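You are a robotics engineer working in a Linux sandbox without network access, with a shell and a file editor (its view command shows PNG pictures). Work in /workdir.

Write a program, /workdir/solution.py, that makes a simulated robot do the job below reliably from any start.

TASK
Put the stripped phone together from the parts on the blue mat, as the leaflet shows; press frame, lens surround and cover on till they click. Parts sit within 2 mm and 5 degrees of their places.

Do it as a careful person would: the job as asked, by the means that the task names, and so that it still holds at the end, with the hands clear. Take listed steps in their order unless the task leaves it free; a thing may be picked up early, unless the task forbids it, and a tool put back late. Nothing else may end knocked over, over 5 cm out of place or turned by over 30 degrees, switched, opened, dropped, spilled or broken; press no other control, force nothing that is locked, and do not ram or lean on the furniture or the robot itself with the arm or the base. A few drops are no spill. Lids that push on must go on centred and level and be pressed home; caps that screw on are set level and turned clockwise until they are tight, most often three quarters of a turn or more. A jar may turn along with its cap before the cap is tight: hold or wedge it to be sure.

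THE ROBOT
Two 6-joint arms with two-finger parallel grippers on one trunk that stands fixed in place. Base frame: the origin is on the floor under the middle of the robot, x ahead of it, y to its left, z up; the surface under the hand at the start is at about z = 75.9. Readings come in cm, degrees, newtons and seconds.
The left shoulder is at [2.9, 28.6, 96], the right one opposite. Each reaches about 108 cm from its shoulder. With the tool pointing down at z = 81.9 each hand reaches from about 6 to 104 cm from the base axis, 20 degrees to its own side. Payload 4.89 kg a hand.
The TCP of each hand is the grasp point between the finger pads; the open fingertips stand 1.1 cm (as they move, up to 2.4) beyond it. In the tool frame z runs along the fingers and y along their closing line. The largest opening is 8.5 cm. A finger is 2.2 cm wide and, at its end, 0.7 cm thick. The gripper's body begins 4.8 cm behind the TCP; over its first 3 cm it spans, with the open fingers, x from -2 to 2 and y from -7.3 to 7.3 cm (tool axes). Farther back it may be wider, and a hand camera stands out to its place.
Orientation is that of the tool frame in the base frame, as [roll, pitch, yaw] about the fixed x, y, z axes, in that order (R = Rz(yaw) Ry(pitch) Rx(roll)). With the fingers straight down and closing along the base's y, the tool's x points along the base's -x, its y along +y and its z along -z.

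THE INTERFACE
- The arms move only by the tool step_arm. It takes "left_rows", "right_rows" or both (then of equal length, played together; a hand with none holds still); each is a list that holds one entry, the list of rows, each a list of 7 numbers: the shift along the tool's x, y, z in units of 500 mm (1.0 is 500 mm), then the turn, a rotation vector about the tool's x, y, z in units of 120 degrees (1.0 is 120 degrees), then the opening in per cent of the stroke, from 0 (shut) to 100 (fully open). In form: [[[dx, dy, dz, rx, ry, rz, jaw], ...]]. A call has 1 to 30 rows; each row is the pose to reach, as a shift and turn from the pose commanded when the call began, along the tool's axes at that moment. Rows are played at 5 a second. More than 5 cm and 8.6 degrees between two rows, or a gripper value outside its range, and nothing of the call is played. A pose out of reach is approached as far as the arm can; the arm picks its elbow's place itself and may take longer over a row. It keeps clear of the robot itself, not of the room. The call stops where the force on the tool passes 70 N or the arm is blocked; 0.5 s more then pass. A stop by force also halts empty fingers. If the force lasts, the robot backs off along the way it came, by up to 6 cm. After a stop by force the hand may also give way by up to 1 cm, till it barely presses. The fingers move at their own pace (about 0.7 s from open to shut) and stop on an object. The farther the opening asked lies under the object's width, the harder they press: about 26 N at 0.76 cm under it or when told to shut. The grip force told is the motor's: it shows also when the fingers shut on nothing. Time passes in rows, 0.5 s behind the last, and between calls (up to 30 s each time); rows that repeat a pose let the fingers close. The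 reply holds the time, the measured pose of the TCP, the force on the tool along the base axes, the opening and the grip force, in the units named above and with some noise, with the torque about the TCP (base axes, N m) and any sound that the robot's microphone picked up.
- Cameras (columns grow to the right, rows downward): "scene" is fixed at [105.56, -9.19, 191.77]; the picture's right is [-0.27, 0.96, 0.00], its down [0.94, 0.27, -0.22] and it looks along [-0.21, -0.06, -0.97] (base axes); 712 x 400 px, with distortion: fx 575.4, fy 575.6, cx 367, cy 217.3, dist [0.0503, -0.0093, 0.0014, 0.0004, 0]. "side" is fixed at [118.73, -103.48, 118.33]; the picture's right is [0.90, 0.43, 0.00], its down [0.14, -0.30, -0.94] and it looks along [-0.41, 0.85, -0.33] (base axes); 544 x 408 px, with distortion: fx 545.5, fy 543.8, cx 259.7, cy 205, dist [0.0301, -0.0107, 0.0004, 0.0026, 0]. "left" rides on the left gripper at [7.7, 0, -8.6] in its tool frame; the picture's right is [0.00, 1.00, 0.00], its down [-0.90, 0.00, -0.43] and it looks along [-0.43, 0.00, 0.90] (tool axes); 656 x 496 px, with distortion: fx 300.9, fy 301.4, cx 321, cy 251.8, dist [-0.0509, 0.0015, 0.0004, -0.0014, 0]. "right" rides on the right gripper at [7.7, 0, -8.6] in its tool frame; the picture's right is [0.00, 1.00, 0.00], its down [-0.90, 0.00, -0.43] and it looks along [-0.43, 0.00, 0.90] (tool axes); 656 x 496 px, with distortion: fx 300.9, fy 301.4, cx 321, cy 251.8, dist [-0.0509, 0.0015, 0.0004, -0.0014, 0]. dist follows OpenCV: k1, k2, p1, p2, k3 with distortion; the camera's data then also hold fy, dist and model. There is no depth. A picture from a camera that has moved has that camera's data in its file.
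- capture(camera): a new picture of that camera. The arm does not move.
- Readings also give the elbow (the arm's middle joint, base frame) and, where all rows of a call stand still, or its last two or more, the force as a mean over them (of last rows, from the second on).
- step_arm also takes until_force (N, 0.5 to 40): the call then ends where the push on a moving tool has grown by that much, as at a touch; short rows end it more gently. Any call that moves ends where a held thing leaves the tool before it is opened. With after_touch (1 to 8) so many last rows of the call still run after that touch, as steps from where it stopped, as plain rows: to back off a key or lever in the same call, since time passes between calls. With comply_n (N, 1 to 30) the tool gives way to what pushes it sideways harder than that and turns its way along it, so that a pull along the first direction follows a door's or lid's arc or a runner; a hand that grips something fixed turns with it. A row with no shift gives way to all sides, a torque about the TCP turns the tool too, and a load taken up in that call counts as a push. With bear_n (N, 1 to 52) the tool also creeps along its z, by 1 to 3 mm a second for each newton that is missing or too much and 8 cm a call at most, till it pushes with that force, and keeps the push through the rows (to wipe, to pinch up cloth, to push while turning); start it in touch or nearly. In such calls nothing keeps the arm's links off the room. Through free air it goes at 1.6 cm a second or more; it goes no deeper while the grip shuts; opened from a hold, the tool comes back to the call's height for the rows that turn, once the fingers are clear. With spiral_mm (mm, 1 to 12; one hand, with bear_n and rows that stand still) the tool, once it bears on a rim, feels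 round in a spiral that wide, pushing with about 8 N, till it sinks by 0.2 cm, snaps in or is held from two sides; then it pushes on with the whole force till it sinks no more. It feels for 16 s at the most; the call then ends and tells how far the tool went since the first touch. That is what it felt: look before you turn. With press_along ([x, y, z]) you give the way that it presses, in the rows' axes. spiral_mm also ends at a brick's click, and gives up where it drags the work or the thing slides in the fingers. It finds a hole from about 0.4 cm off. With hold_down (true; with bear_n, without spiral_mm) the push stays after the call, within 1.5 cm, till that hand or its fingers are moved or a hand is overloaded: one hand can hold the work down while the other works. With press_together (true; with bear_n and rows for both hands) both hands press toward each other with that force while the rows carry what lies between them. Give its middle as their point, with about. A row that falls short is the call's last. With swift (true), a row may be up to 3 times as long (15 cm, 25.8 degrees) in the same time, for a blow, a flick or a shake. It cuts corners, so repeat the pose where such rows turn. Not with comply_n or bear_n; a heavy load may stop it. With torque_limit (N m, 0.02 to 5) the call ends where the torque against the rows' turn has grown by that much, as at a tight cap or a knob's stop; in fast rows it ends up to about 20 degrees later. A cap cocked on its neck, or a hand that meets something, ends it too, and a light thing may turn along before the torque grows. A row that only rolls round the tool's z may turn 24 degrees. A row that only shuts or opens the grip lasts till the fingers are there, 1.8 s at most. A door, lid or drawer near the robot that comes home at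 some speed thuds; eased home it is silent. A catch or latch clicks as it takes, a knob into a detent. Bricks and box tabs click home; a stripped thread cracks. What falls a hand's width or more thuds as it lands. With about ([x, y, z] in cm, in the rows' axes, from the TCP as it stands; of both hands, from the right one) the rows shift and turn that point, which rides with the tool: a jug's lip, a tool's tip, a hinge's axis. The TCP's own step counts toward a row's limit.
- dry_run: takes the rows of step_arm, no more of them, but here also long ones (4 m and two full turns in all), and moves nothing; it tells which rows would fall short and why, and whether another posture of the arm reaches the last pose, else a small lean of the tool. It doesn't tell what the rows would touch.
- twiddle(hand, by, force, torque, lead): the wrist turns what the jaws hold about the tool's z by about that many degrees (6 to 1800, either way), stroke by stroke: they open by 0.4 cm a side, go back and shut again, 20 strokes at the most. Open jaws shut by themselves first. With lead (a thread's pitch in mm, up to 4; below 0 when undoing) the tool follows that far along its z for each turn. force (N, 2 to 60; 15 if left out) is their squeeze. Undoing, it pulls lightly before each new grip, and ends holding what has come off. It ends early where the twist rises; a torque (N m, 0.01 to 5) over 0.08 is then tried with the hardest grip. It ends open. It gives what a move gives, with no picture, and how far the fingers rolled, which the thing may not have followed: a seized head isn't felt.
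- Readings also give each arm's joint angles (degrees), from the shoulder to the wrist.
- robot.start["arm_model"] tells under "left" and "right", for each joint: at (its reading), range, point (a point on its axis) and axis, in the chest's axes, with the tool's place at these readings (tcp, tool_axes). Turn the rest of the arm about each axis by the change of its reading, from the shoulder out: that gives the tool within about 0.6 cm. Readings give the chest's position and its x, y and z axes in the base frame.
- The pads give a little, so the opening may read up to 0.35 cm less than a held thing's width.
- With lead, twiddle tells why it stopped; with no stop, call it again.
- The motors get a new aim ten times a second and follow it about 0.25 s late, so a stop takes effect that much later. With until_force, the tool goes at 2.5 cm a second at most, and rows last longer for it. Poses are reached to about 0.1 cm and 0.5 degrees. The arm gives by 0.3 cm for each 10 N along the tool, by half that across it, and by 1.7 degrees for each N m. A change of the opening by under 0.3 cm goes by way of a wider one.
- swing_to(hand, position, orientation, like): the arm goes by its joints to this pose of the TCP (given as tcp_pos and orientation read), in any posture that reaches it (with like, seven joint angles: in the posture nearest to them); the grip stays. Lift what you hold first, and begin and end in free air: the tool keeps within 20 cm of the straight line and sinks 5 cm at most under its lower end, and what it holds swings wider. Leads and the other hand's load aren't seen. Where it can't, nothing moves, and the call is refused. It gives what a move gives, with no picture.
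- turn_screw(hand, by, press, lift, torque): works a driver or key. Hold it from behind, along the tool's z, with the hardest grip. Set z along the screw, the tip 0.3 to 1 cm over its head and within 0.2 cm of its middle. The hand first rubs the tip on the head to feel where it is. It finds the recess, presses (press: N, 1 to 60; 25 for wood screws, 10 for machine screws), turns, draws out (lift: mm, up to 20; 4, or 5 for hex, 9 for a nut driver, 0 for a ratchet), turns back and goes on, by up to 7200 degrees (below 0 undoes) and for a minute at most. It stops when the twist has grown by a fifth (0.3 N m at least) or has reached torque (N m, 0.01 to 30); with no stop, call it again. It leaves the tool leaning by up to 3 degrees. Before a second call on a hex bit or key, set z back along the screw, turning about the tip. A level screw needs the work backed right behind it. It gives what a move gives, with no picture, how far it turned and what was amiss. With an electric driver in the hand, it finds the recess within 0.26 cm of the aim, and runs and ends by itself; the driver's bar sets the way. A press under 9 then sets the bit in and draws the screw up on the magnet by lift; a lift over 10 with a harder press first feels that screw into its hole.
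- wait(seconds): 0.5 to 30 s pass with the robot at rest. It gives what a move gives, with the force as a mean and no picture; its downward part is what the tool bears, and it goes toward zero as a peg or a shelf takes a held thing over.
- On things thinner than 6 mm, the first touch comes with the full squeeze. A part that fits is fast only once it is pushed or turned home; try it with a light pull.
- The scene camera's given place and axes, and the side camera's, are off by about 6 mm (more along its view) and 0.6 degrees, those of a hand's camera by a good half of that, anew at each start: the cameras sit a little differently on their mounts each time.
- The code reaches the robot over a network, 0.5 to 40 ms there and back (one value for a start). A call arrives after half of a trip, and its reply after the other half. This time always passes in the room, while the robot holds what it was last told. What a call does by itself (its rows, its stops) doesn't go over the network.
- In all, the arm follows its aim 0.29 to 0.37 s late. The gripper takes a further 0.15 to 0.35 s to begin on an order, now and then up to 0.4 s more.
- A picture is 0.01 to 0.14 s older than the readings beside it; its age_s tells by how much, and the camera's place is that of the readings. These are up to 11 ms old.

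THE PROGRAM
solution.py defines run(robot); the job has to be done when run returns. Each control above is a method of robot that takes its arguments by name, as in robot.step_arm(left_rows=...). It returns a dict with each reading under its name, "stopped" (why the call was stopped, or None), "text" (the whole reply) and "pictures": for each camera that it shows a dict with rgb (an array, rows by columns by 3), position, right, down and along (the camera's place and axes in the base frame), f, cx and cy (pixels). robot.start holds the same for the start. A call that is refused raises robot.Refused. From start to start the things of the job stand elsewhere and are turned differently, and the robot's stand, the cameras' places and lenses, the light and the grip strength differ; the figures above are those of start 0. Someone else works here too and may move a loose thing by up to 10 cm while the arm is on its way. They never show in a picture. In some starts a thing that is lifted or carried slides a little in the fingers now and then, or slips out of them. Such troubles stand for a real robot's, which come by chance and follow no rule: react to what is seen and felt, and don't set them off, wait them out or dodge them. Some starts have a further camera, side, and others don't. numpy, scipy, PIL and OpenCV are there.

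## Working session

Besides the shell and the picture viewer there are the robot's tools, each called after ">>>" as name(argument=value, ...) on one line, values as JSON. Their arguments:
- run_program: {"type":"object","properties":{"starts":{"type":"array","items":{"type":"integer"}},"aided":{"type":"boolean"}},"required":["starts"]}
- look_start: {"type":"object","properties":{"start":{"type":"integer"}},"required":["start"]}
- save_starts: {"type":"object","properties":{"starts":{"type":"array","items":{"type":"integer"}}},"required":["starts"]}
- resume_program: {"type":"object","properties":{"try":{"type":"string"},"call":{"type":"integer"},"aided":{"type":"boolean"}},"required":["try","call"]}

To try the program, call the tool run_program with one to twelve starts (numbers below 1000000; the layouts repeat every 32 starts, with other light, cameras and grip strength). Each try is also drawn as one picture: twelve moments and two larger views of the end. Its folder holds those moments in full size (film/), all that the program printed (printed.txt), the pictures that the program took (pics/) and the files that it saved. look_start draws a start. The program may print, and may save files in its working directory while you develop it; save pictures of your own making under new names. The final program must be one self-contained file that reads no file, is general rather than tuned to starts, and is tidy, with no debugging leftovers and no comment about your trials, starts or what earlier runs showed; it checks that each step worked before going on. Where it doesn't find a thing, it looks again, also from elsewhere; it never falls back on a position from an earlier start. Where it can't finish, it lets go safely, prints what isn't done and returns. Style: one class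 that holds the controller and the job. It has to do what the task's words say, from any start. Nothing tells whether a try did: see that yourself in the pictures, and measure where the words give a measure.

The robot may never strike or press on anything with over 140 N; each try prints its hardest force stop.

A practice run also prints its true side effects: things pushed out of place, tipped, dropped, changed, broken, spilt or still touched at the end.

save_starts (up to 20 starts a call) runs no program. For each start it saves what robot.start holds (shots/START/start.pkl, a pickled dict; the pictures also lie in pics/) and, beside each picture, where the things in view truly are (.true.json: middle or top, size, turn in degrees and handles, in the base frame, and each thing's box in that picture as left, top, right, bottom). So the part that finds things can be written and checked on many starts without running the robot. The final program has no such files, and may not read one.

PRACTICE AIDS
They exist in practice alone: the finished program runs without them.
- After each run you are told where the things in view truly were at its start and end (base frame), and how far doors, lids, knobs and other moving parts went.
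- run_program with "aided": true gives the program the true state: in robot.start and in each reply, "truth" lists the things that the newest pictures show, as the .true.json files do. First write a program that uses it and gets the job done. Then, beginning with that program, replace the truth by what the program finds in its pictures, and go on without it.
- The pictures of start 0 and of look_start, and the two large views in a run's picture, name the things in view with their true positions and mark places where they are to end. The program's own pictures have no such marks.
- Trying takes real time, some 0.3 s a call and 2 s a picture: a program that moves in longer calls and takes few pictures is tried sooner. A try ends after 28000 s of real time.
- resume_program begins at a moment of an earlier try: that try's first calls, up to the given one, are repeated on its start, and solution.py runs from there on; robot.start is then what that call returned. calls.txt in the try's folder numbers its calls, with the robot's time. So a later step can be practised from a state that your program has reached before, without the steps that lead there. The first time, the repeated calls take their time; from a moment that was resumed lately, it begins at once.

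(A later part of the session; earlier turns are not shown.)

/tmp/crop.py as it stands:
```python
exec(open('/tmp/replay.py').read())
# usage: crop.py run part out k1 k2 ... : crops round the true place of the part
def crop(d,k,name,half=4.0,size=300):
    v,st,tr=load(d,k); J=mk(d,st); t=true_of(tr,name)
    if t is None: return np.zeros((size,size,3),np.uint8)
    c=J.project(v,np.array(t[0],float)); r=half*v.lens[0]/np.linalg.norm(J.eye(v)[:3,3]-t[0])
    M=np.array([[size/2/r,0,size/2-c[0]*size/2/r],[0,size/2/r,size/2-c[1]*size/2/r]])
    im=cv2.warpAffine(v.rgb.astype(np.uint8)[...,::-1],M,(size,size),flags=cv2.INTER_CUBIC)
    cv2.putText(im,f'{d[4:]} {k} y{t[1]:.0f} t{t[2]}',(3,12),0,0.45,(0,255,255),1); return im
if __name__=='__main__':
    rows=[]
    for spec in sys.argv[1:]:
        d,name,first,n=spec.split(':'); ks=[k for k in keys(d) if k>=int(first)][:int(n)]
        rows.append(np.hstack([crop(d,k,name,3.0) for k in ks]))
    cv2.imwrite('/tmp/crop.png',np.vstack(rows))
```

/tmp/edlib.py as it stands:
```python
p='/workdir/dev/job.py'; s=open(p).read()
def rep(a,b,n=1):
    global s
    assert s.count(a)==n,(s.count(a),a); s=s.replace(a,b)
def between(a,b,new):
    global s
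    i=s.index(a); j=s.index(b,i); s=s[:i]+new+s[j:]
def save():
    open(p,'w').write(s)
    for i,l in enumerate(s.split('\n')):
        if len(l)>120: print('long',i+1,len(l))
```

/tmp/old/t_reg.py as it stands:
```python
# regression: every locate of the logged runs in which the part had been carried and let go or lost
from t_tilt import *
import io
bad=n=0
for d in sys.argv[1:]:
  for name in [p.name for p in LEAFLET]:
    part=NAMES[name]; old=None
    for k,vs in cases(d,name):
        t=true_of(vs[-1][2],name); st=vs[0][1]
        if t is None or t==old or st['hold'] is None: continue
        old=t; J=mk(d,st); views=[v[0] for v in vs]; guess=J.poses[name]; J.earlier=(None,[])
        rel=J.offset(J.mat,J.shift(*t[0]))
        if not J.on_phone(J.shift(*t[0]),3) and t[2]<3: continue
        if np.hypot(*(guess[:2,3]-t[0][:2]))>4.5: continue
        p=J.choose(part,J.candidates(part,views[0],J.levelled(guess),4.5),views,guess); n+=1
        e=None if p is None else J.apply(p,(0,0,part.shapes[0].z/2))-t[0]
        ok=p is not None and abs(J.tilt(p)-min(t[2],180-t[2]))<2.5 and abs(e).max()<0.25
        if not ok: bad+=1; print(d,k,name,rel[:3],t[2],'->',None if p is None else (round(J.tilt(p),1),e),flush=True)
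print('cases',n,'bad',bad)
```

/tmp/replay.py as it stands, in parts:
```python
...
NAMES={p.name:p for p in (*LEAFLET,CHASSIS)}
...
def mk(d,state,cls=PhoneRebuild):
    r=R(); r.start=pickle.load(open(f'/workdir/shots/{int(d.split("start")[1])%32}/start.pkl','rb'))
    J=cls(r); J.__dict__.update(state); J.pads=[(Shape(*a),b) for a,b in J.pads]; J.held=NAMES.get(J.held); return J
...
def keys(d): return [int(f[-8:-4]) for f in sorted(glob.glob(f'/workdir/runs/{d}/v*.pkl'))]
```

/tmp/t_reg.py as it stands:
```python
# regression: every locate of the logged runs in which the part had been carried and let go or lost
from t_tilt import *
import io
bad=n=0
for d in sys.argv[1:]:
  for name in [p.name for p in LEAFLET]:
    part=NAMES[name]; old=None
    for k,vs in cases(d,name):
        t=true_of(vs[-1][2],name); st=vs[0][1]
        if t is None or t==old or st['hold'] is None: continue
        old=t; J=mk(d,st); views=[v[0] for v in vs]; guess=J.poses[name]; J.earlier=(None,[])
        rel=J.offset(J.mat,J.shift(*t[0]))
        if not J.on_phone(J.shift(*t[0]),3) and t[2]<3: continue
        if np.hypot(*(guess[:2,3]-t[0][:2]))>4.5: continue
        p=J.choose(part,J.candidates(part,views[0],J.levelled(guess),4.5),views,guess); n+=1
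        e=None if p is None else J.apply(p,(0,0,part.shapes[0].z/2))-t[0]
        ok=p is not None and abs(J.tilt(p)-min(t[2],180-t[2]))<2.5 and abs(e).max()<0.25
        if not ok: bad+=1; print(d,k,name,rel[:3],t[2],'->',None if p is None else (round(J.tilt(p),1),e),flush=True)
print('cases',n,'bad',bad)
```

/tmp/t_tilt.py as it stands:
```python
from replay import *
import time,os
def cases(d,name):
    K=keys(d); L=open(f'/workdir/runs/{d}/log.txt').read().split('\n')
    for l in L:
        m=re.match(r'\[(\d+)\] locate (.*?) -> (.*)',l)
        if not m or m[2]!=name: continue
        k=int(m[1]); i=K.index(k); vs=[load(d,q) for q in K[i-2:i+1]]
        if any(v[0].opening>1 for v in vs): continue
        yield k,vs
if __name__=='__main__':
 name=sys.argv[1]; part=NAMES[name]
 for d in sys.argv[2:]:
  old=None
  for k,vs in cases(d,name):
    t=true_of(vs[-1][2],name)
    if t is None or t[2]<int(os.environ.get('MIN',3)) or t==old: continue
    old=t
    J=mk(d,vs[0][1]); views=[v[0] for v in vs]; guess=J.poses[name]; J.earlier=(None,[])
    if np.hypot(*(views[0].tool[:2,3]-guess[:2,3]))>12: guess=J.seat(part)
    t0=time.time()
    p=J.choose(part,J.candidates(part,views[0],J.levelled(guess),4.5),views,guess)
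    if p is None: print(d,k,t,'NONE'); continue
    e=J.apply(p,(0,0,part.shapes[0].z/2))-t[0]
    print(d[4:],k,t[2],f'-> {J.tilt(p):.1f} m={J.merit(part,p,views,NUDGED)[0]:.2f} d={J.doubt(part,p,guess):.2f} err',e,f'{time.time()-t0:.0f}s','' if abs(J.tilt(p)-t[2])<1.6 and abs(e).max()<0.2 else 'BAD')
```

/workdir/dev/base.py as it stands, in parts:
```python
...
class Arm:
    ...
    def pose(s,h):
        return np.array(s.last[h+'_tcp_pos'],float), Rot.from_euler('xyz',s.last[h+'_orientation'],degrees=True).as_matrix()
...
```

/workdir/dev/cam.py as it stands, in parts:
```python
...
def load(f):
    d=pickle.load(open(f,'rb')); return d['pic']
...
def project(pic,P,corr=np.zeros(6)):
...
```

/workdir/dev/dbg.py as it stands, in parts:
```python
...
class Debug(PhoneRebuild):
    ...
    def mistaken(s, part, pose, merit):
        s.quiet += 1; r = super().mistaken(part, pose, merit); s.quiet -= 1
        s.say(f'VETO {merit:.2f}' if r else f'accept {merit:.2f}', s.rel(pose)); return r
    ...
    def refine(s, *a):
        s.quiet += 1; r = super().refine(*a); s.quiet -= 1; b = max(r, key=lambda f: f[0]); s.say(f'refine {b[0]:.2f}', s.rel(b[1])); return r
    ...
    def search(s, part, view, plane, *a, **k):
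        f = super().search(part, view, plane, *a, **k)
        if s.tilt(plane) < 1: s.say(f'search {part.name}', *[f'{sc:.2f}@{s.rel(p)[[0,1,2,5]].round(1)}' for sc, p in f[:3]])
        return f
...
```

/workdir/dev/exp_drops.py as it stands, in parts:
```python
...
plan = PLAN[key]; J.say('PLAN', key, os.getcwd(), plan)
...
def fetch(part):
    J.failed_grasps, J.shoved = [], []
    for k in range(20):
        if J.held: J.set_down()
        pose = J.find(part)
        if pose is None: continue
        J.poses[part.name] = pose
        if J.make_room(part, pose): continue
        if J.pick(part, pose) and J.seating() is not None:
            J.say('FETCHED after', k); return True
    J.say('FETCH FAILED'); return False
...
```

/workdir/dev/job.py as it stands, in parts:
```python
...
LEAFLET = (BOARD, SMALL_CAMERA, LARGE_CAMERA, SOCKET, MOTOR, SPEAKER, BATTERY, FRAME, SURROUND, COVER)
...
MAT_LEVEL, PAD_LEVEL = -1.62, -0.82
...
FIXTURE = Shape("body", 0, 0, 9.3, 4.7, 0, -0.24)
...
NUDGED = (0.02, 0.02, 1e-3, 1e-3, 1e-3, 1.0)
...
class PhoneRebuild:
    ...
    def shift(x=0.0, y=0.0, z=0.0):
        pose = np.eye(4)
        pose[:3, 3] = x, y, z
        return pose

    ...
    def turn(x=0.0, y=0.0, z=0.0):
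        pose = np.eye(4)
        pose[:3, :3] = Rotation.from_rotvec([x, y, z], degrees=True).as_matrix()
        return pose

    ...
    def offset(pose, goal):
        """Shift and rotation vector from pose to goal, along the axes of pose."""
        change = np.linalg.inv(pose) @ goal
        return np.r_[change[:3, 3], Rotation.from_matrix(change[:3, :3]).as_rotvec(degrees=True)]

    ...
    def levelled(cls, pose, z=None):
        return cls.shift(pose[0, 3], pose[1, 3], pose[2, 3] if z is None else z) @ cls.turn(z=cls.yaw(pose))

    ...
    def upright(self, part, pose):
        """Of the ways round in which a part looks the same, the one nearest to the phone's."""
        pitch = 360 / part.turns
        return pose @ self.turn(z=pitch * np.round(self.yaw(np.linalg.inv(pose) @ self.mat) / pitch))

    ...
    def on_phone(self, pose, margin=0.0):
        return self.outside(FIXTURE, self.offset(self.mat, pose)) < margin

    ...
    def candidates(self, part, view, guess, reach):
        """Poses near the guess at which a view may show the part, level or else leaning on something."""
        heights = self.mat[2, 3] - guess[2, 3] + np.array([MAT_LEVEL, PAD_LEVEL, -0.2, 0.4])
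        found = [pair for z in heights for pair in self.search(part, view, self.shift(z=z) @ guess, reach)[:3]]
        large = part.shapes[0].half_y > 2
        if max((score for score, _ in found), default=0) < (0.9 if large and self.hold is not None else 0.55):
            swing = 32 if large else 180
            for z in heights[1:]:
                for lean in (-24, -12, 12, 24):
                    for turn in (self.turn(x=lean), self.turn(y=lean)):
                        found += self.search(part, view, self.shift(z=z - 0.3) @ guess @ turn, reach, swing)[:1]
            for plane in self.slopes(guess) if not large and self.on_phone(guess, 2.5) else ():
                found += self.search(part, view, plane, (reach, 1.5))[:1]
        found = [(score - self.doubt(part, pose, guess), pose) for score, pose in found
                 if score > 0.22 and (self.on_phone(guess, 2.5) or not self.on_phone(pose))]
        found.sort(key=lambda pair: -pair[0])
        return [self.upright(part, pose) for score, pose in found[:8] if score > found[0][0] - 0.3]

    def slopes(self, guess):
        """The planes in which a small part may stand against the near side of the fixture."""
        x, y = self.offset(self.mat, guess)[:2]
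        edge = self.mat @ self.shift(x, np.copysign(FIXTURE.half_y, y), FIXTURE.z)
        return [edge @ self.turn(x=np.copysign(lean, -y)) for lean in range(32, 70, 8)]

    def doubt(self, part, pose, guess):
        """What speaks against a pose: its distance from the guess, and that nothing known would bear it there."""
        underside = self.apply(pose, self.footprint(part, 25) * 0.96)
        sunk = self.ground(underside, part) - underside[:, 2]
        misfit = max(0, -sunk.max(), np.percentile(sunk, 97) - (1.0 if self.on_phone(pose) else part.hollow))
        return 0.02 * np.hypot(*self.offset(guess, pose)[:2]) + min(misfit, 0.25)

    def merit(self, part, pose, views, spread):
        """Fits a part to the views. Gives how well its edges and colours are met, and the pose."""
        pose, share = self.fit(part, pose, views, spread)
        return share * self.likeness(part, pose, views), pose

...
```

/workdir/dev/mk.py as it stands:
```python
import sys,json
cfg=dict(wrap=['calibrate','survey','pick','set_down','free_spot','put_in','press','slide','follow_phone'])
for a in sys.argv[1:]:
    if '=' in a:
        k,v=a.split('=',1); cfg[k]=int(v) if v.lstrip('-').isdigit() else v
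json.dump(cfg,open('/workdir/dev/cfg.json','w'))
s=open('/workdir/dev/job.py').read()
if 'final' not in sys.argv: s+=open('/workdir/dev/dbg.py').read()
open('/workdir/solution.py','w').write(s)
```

```bash
cd /workdir; grep -E "DROP|TRUTH small|locate small|FETCH|VETO|accept|PICK|MAKE" runs/029_start15/log.txt | sed -E 's/ +/ /g' | cut -c1-110 | awk -F'[][]' '$2>=165 && $2<=262' | uniq | head -50; python3 /tmp/crop.py "029_start15:small camera:174:3" "029_start15:small camera:206:3" "029_start15:small camera:224:3"
```

```text
[169] TRUTH small camera ([83.3, 1.1, 77.7], -24.0, 1, [77.5, 78.0])
[169] PICK small camera -> True
[169] FETCHED after 1
[170] DROP small camera 5.2 -1.0 0 0.75
[174] TRUTH small camera ([82.8, 8.0, 78.7], 0.0, 0, [78.5, 78.9])
[178] VETO 0.85 [ 6.202 -4.003 -0.312 29.64 -12.683 5.988]
[178] VETO 0.83 [ 6.197 -3.997 -0.301 29.689 -12.601 6.459]
[178] VETO 0.75 [ 8.635 1.378 -0.381 -0. -0. 0.246]
[178] VETO 0.74 [ 8.635 1.378 -0.381 -0. -0. 0.235]
[178] VETO 0.66 [ 6.233 -4.139 -0.451 33.303 -10.975 7.084]
[178] VETO 0.60 [ 8.625 1.372 -0.346 -0.606 6.71 0.409]
[178] VETO 0.54 [ 6.251 -4.207 -0.82 0. -0. 1.351]
[178] VETO 0.55 [ 8.634 1.381 -0.363 -1.185 6.673 -0.003]
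[178] VETO 0.52 [ 6.183 -4.176 -0.361 -0. 0. 0.641]
[178] VETO 0.54 [ 8.747 1.315 -0.82 -0. 0. -1.281]
[178] VETO 0.53 [ 8.747 1.318 -0.82 -0. 0. -1.378]
[178] VETO 0.47 [ 6.186 -3.992 -0.385 0. -0. 0.186]
[178] VETO 0.47 [ 6.186 -3.992 -0.386 0. -0. 0.246]
[178] VETO 0.41 [ 6.222 -4.064 -0.82 0. 0. 16.077]
[178] VETO 0.39 [ 6.224 -4.06 -0.82 0. 0. 15.653]
[178] locate small camera -> None None
[190] accept 1.01 [ 4.994 -1.054 0.371 0. 0. 0.157]
[190] locate small camera -> [ 4.994 -1.054 0.371 0. 0. 0.157] [82.82 7.928 78.5 ]
[201] TRUTH small camera ([82.8, 8.0, 79.6], 0.0, 0, [79.4, 79.8])
[201] PICK small camera -> True
[201] FETCHED after 0
[202] DROP small camera 5.3 -3.6 0 0.75
[206] TRUTH small camera ([82.8, 5.0, 78.5], 36.0, 31, [77.8, 79.1])
[210] VETO 0.73 [ 5.027 -3.952 0.031 11.791 -4.304 44.472]
[210] VETO 0.72 [ 5.028 -3.954 0.028 11.777 -4.155 44.691]
[210] VETO 0.79 [ 8.638 -1.433 -0.342 -0. -0. -0.164]
[210] VETO 0.79 [ 8.637 -1.433 -0.341 -0. -0. -0.161]
[210] VETO 0.79 [ 8.637 -1.433 -0.339 -0. -0. -0.156]
[210] VETO 0.79 [ 8.636 -1.433 -0.338 -0. -0. -0.142]
[210] accept 0.71 [ 5.048 -3.944 0.091 7.686 -17.472 33.312]
[210] locate small camera -> [ 5.048 -3.944 0.091 7.686 -17.472 33.312] [82.898 5.039 78.221]
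[220] PICK small camera -> False
[223] TRUTH small camera ([82.4, 3.3, 76.7], 145.0, 0, [76.5, 76.9])
[228] VETO 0.85 [ 6.149 -3.932 -0.1 30.764 -13.961 5.575]
[228] VETO 0.83 [ 6.152 -3.933 -0.109 30.93 -14.294 5.63 ]
[228] VETO 0.83 [ 6.145 -3.934 -0.106 30.735 -12.879 5.483]
[228] VETO 0.83 [ 6.145 -3.934 -0.104 30.785 -13.233 5.473]
[228] VETO 0.83 [ 6.15 -3.933 -0.107 30.888 -14.258 5.643]
[228] VETO 0.68 [ 6.401 -4.25 -0.82 -0. -0. 0.754]
[228] VETO 0.67 [ 6.4 -4.25 -0.82 -0. -0. 0.445]
[228] VETO 0.67 [ 6.4 -4.25 -0.82 -0. -0. 0.913]
[228] VETO 0.64 [ 6.09 -3.986 -0.132 0. -0. 0.308]
[228] VETO 0.64 [ 6.095 -3.985 -0.137 0. -0. -0.003]
[228] VETO 0.63 [ 6.441 -4.169 -0.803 27.111 -18.215 6.901]
[228] VETO 0.62 [ 6.087 -3.987 -0.13 0. -0. 0.737]
```

View /tmp/crop.png

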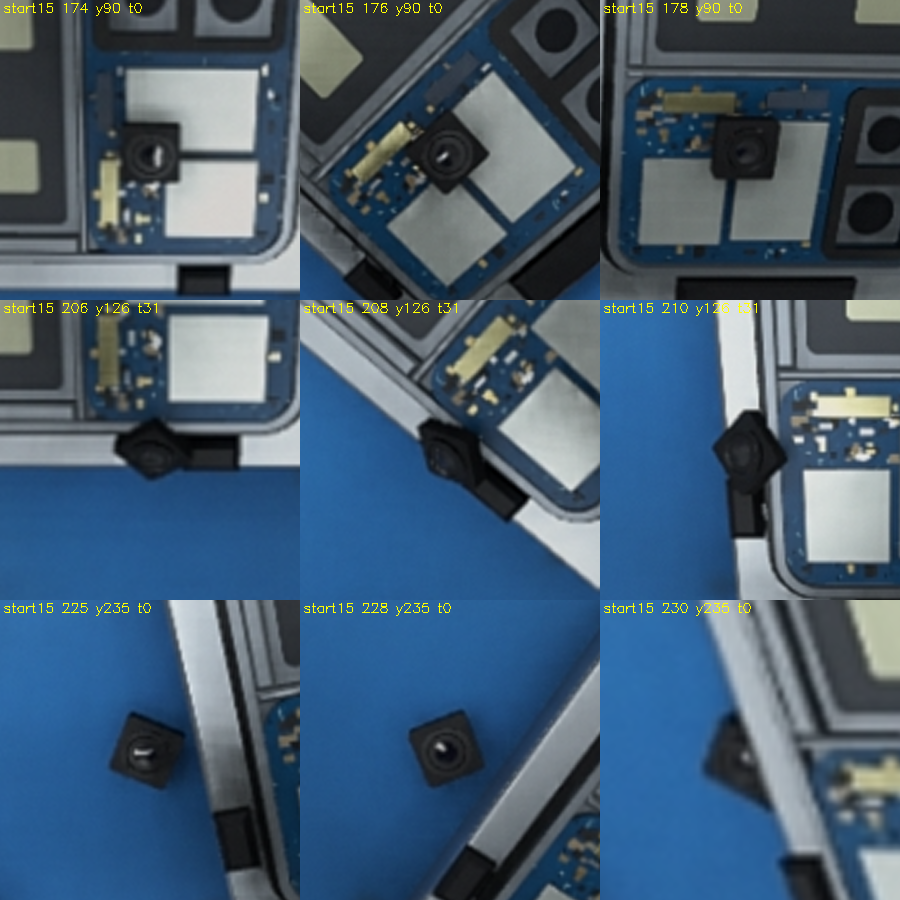

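```bash
cd /workdir; cat > /tmp/ed3.py <<'E'
exec(open('/tmp/edlib.py').read())
rep('''        found = [pair for z in heights for pair in self.search(part, view, self.shift(z=z) @ guess, reach)[:3]]
        large = part.shapes[0].half_y > 2
''','''        large = part.shapes[0].half_y > 2
        found = [pair for z in heights
                 for pair in self.search(part, view, self.shift(z=z) @ guess, reach)[:3 if large else 6]]
''')
rep('''        found.sort(key=lambda pair: -pair[0])
        return [self.upright(part, pose) for score, pose in found[:8] if score > found[0][0] - 0.3]
''','''        found.sort(key=lambda pair: -pair[0])
        poses = [self.upright(part, pose) for score, pose in found if score > found[0][0] - 0.3]
        return poses[:8] if large else self.distinct(poses, view)[:12]

    def distinct(self, poses, view):
        """Of the poses that a view shows at one place, the first two."""
        pixels = np.array([self.project(view, pose[:3, 3]) for pose in poses])
        return [pose for index, pose in enumerate(poses)
                if (np.linalg.norm(pixels[:index] - pixels[index], axis=1) < 10).sum() < 2]
''')
save()
E
python3 /tmp/ed3.py; cd /tmp
python3 - <<'E'
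s=open('/tmp/t_reg.py').read()
s=s.replace("J.earlier=(None,[])","J.earlier=earlier(d,name,k)")
s=s.replace("bad=n=0","""def earlier(d,name,k):
    L=open(f'/workdir/runs/{d}/log.txt').read(); K=keys(d)
    sv=int(re.search(r'\\[(\\d+)\\] SURVEY',L)[1]); i=K.index(sv)
    first=int(re.search(r'\\[(\\d+)\\] locate '+name,L)[1]); m=load(d,K[K.index(first)-3])
    return m[1]['poses'][name],[load(d,q)[0] for q in K[i-2:i+1]]+[m[0]]
bad=n=0""")
s=s.replace("for name in [p.name for p in LEAFLET]:","for name in [p.name for p in LEAFLET if p.shapes[0].half_y<2 or os.environ.get('ALL')]:")
open('/tmp/t_reg.py','w').write(s)
E
(OMP_NUM_THREADS=1 timeout 500 python3 t_reg.py 029_start15 021_start36 027_start69 > r1.txt 2>&1 &); OMP_NUM_THREADS=1 timeout 500 python3 t_reg.py 029_start6 029_start22 029_start11 > r2.txt 2>&1; sleep 20; cat r1.txt r2.txt
```

```text
029_start15 178 small camera [ 4.97 -0.98  0.57] 0 -> (np.float64(30.9), array([ 1.09, -2.68,  0.13]))
029_start15 210 small camera [ 4.95 -3.98  0.37] 31 -> (np.float64(18.8), array([ 0.06,  0.  , -0.13]))
cases 6 bad 2
029_start11 86 lens surround [ 2.54 -7.12 -1.41] 180 -> None
cases 6 bad 1
```

```bash
cd /tmp; cat > /tmp/t_c.py <<'E'
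from replay import *
src=open('/tmp/t_reg.py').read(); exec(src[src.index('def earlier'):src.index('bad=n=0')])
d,name,k0=sys.argv[1],sys.argv[2],int(sys.argv[3])
part=NAMES[name]; K=keys(d); i=K.index(k0); vs=[load(d,q) for q in K[i:i+3]]
J=mk(d,vs[0][1]); views=[v[0] for v in vs]; guess=J.poses[name]; J.earlier=earlier(d,name,k0)
rel=lambda p: J.offset(J.mat,p)
print('guess',rel(guess), 'earlier',rel(J.earlier[0]))
for z in (-0.2,0.4): print([(round(s,2),rel(q)[:2],round(J.doubt(part,q,guess),2)) for s,q in J.search(part,views[0],J.levelled(guess,J.mat[2,3]+z),4.5)])
C=J.candidates(part,views[0],J.levelled(guess),4.5)
for c in C:
    m,p=max(J.refine(part,c,views),key=lambda f:f[0])
    print(rel(c),round(J.doubt(part,c,guess),2),'->',round(m,2),rel(p),J.mistaken(part,p,m),[round(J.merit(part,p,[v],NUDGED)[0],2) for v in J.earlier[1]] if m>0.5 else '')
E
python3 t_c.py 029_start15 'small camera' 174 | sed 's/np.float64//g; s/array//g' | cut -c1-260
```

```text
guess [ 5.06 -1.06  0.3   0.    0.    0.  ] earlier [  8.32 -25.72  -0.82   0.     0.    -0.  ]
[(0.48, ([ 8.56, -1.34]), (0.07)), (0.47, ([8.63, 1.39]), (0.09)), (0.41, ([4.71, 1.95]), (0.06)), (0.37, ([ 6.18, -4.21]), (0.07)), (0.36, ([6.46, 2.02]), (0.07)), (0.36, ([ 4.92, -1.13]), (0.0))]
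[(0.54, ([8.49, 1.53]), (0.19)), (0.52, ([ 8.49, -1.13]), (0.17)), (0.46, ([ 4.92, -0.99]), (0.1)), (0.46, ([4.85, 2.02]), (0.16)), (0.37, ([ 6.11, -3.93]), (0.16)), (0.35, ([6.39, 1.95]), (0.17))]
[ 6.11 -3.69  0.39 32.   -0.   -0.  ] 0.06 -> 0.56 [ 6.02 -3.59  0.57 29.57  8.96 -5.2 ] False [(0.21), (0.35), (0.16), (0.21)]
[ 6.25 -4.64 -1.49 24.    0.    0.  ] 0.33 -> 0.66 [  6.23  -4.14  -0.45  33.3  -10.98   7.08] True [(0.31), (0.87), (0.39), (0.73)]
[  8.69   1.39  -0.35   0.   -12.     0.  ] 0.09 -> 0.75 [ 8.63  1.38 -0.38 -0.   -0.    0.25] True [(0.09), (0.88), (0.75), (0.51)]
[ 8.56  1.69  0.1  24.    0.    0.  ] 0.09 -> 0.74 [ 8.63  1.38 -0.38 -0.   -0.    0.23] True [(0.08), (0.88), (0.72), (0.51)]
[  8.63  -1.47  -0.41 -12.    -0.     0.  ] 0.07 -> 0.64 [ 8.61 -1.43 -0.33 -0.   -0.    0.22] True [(0.29), (0.85), (0.49), (0.37)]
[ 8.76 -1.55 -0.69 -0.   12.    0.  ] 0.07 -> 0.64 [ 8.61 -1.43 -0.33 -0.   -0.    0.25] True [(0.27), (0.85), (0.48), (0.36)]
```

```bash
cd /workdir; cat > /tmp/ed4.py <<'E'
exec(open('/tmp/edlib.py').read())
between('''    def candidates(self, part, view, guess, reach):''','''    def distinct(self''','''    def candidates(self, part, view, guess, reach):
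        """Poses near the guess at which a view may show the part, level or else leaning on something.

        The phone and its fixture have much that looks like a small part, so more poses are kept there.
        """
        large, near = part.shapes[0].half_y > 2, self.on_phone(guess, 2.5)
        cluttered = near and not large
        heights = self.mat[2, 3] - guess[2, 3] + np.array([MAT_LEVEL, PAD_LEVEL, -0.2, 0.4])
        found = [pair for z in heights
                 for pair in self.search(part, view, self.shift(z=z) @ guess, reach)[:6 if cluttered else 3]]
        sure = 0.9 if self.hold is not None and (large or near) else 0.55
        if max((score for score, _ in found), default=0) < sure:
            turns = [turn for lean in (-24, -12, 12, 24) for turn in (self.turn(x=lean), self.turn(y=lean))]
            for plane in [self.shift(z=z - 0.3) @ guess @ turn for z in heights[1:] for turn in turns]:
                found += self.search(part, view, plane, reach, 32 if large else 180)[:1]
            for plane in self.slopes(part, guess) if cluttered else ():
                found += self.search(part, view, plane, (reach, 1.5))[:1]
        found = [(score - self.doubt(part, pose, guess), pose) for score, pose in found
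                 if score > 0.22 and (near or not self.on_phone(pose))]
        found.sort(key=lambda pair: -pair[0])
        poses = [self.upright(part, pose) for score, pose in found if cluttered or score > found[0][0] - 0.3]
        return self.distinct(poses, view)[:16] if cluttered else poses[:8]

''')
between('''    def slopes(self, guess):''','''    def doubt(self''','''    def slopes(self, part, guess):
        """The planes in which a part may stand against the side of the fixture, if it fell near there."""
        x, y = self.offset(self.mat, guess)[:2]
        edge = self.mat @ self.shift(x, np.copysign(FIXTURE.half_y, y), FIXTURE.z)
        return [edge @ self.turn(x=np.copysign(lean, -y)) for lean in range(32, 70, 8)
                if abs(y) > FIXTURE.half_y - 2
                and 2 * part.shapes[0].half_y * np.sin(np.radians(lean)) > FIXTURE.z - MAT_LEVEL - 0.1]

''')
save()
E
python3 /tmp/ed4.py; cd /tmp; (OMP_NUM_THREADS=1 timeout 500 python3 t_reg.py 029_start15 021_start36 027_start69 > r1.txt 2>&1 &); OMP_NUM_THREADS=1 timeout 500 python3 t_reg.py 029_start6 029_start22 029_start11 > r2.txt 2>&1; sleep 30; cat r1.txt r2.txt
```

```text
029_start15 210 small camera [ 4.95 -3.98  0.37] 31 -> (np.float64(18.8), array([ 0.06,  0.  , -0.13]))
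cases 6 bad 1
029_start11 86 lens surround [ 2.54 -7.12 -1.41] 180 -> None
cases 6 bad 1
```

```bash
cd /workdir; python3 - <<'E'
import json
P={
"25":([], "battery",[(-1.4,-6.4,0),(-1.5,-6.8,0)]),
"10":([], "battery",[(-1.4,-6.4,0),(-1.1,-4.9,0),(-1.5,-7.5,0)]),
"2":([], "battery",[(-1.4,-6.5,0),(-1.2,-5.6,0),(-1.8,-8.6,0)]),
"6":([], "lens surround",[(2.5,-5.3,0),(3.2,-4.4,0),(2.0,-5.8,0)]),
"22":([], "loudspeaker",[(-4.5,-5.3,0),(-4.8,-4.3,0),(-5.2,-2.6,0)]),
"3":([], "loudspeaker",[(-4.5,-5.4,0),(-3,-9.6,0),(-4.6,-4.9,0)]),
"38":([], "socket board",[(-4.5,-5.3,0),(-4.8,-4.3,0),(-5.6,-2.2,0),(-4.3,-5.8,0)]),
"14":([], "socket board",[(-4.5,-5.5,0),(-2.5,-9.8,0),(-4.8,-4.6,0)]),
"15":(["logic board"], "small camera",[(5.2,-1.0,0),(5.6,-5.6,0),(5.0,1.0,0)]),
"4":(["logic board"], "large camera",[(6.8,-1.0,0),(7.1,-6,0),(6.7,1.2,0),(7,-4.3,0)]),
"8":([], "vibration motor",[(-6,-4.3,0),(-5.9,-5.6,0),(-5.6,-10,0)]),
"11":(["inner frame"], "lens surround",[(3.2,-4.2,0),(4,-2,0),(2.5,-5.6,0)])}
json.dump({k:dict(first=f,drops=[[n,d]],at=[0,0]) for k,(f,n,d) in P.items()},open('dev/plan.json','w'))
E
grep PLAN runs/029_start3/log.txt | cut -c1-120; sed -i 's/range(20)/range(12)/' dev/exp_drops.py; rm -rf runs/020_* runs/021_start{14,19,2,25,3,40,48,54,60}; python3 dev/mk.py exp=/workdir/dev/exp_drops.py
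```

```text
[28] PLAN 3 /workdir/runs/029_start3 {'first': [], 'drops': [['battery', [[-1.5, -6.9, -2], [-1.3, -5.2, 0], [-1.1, -4.7
```

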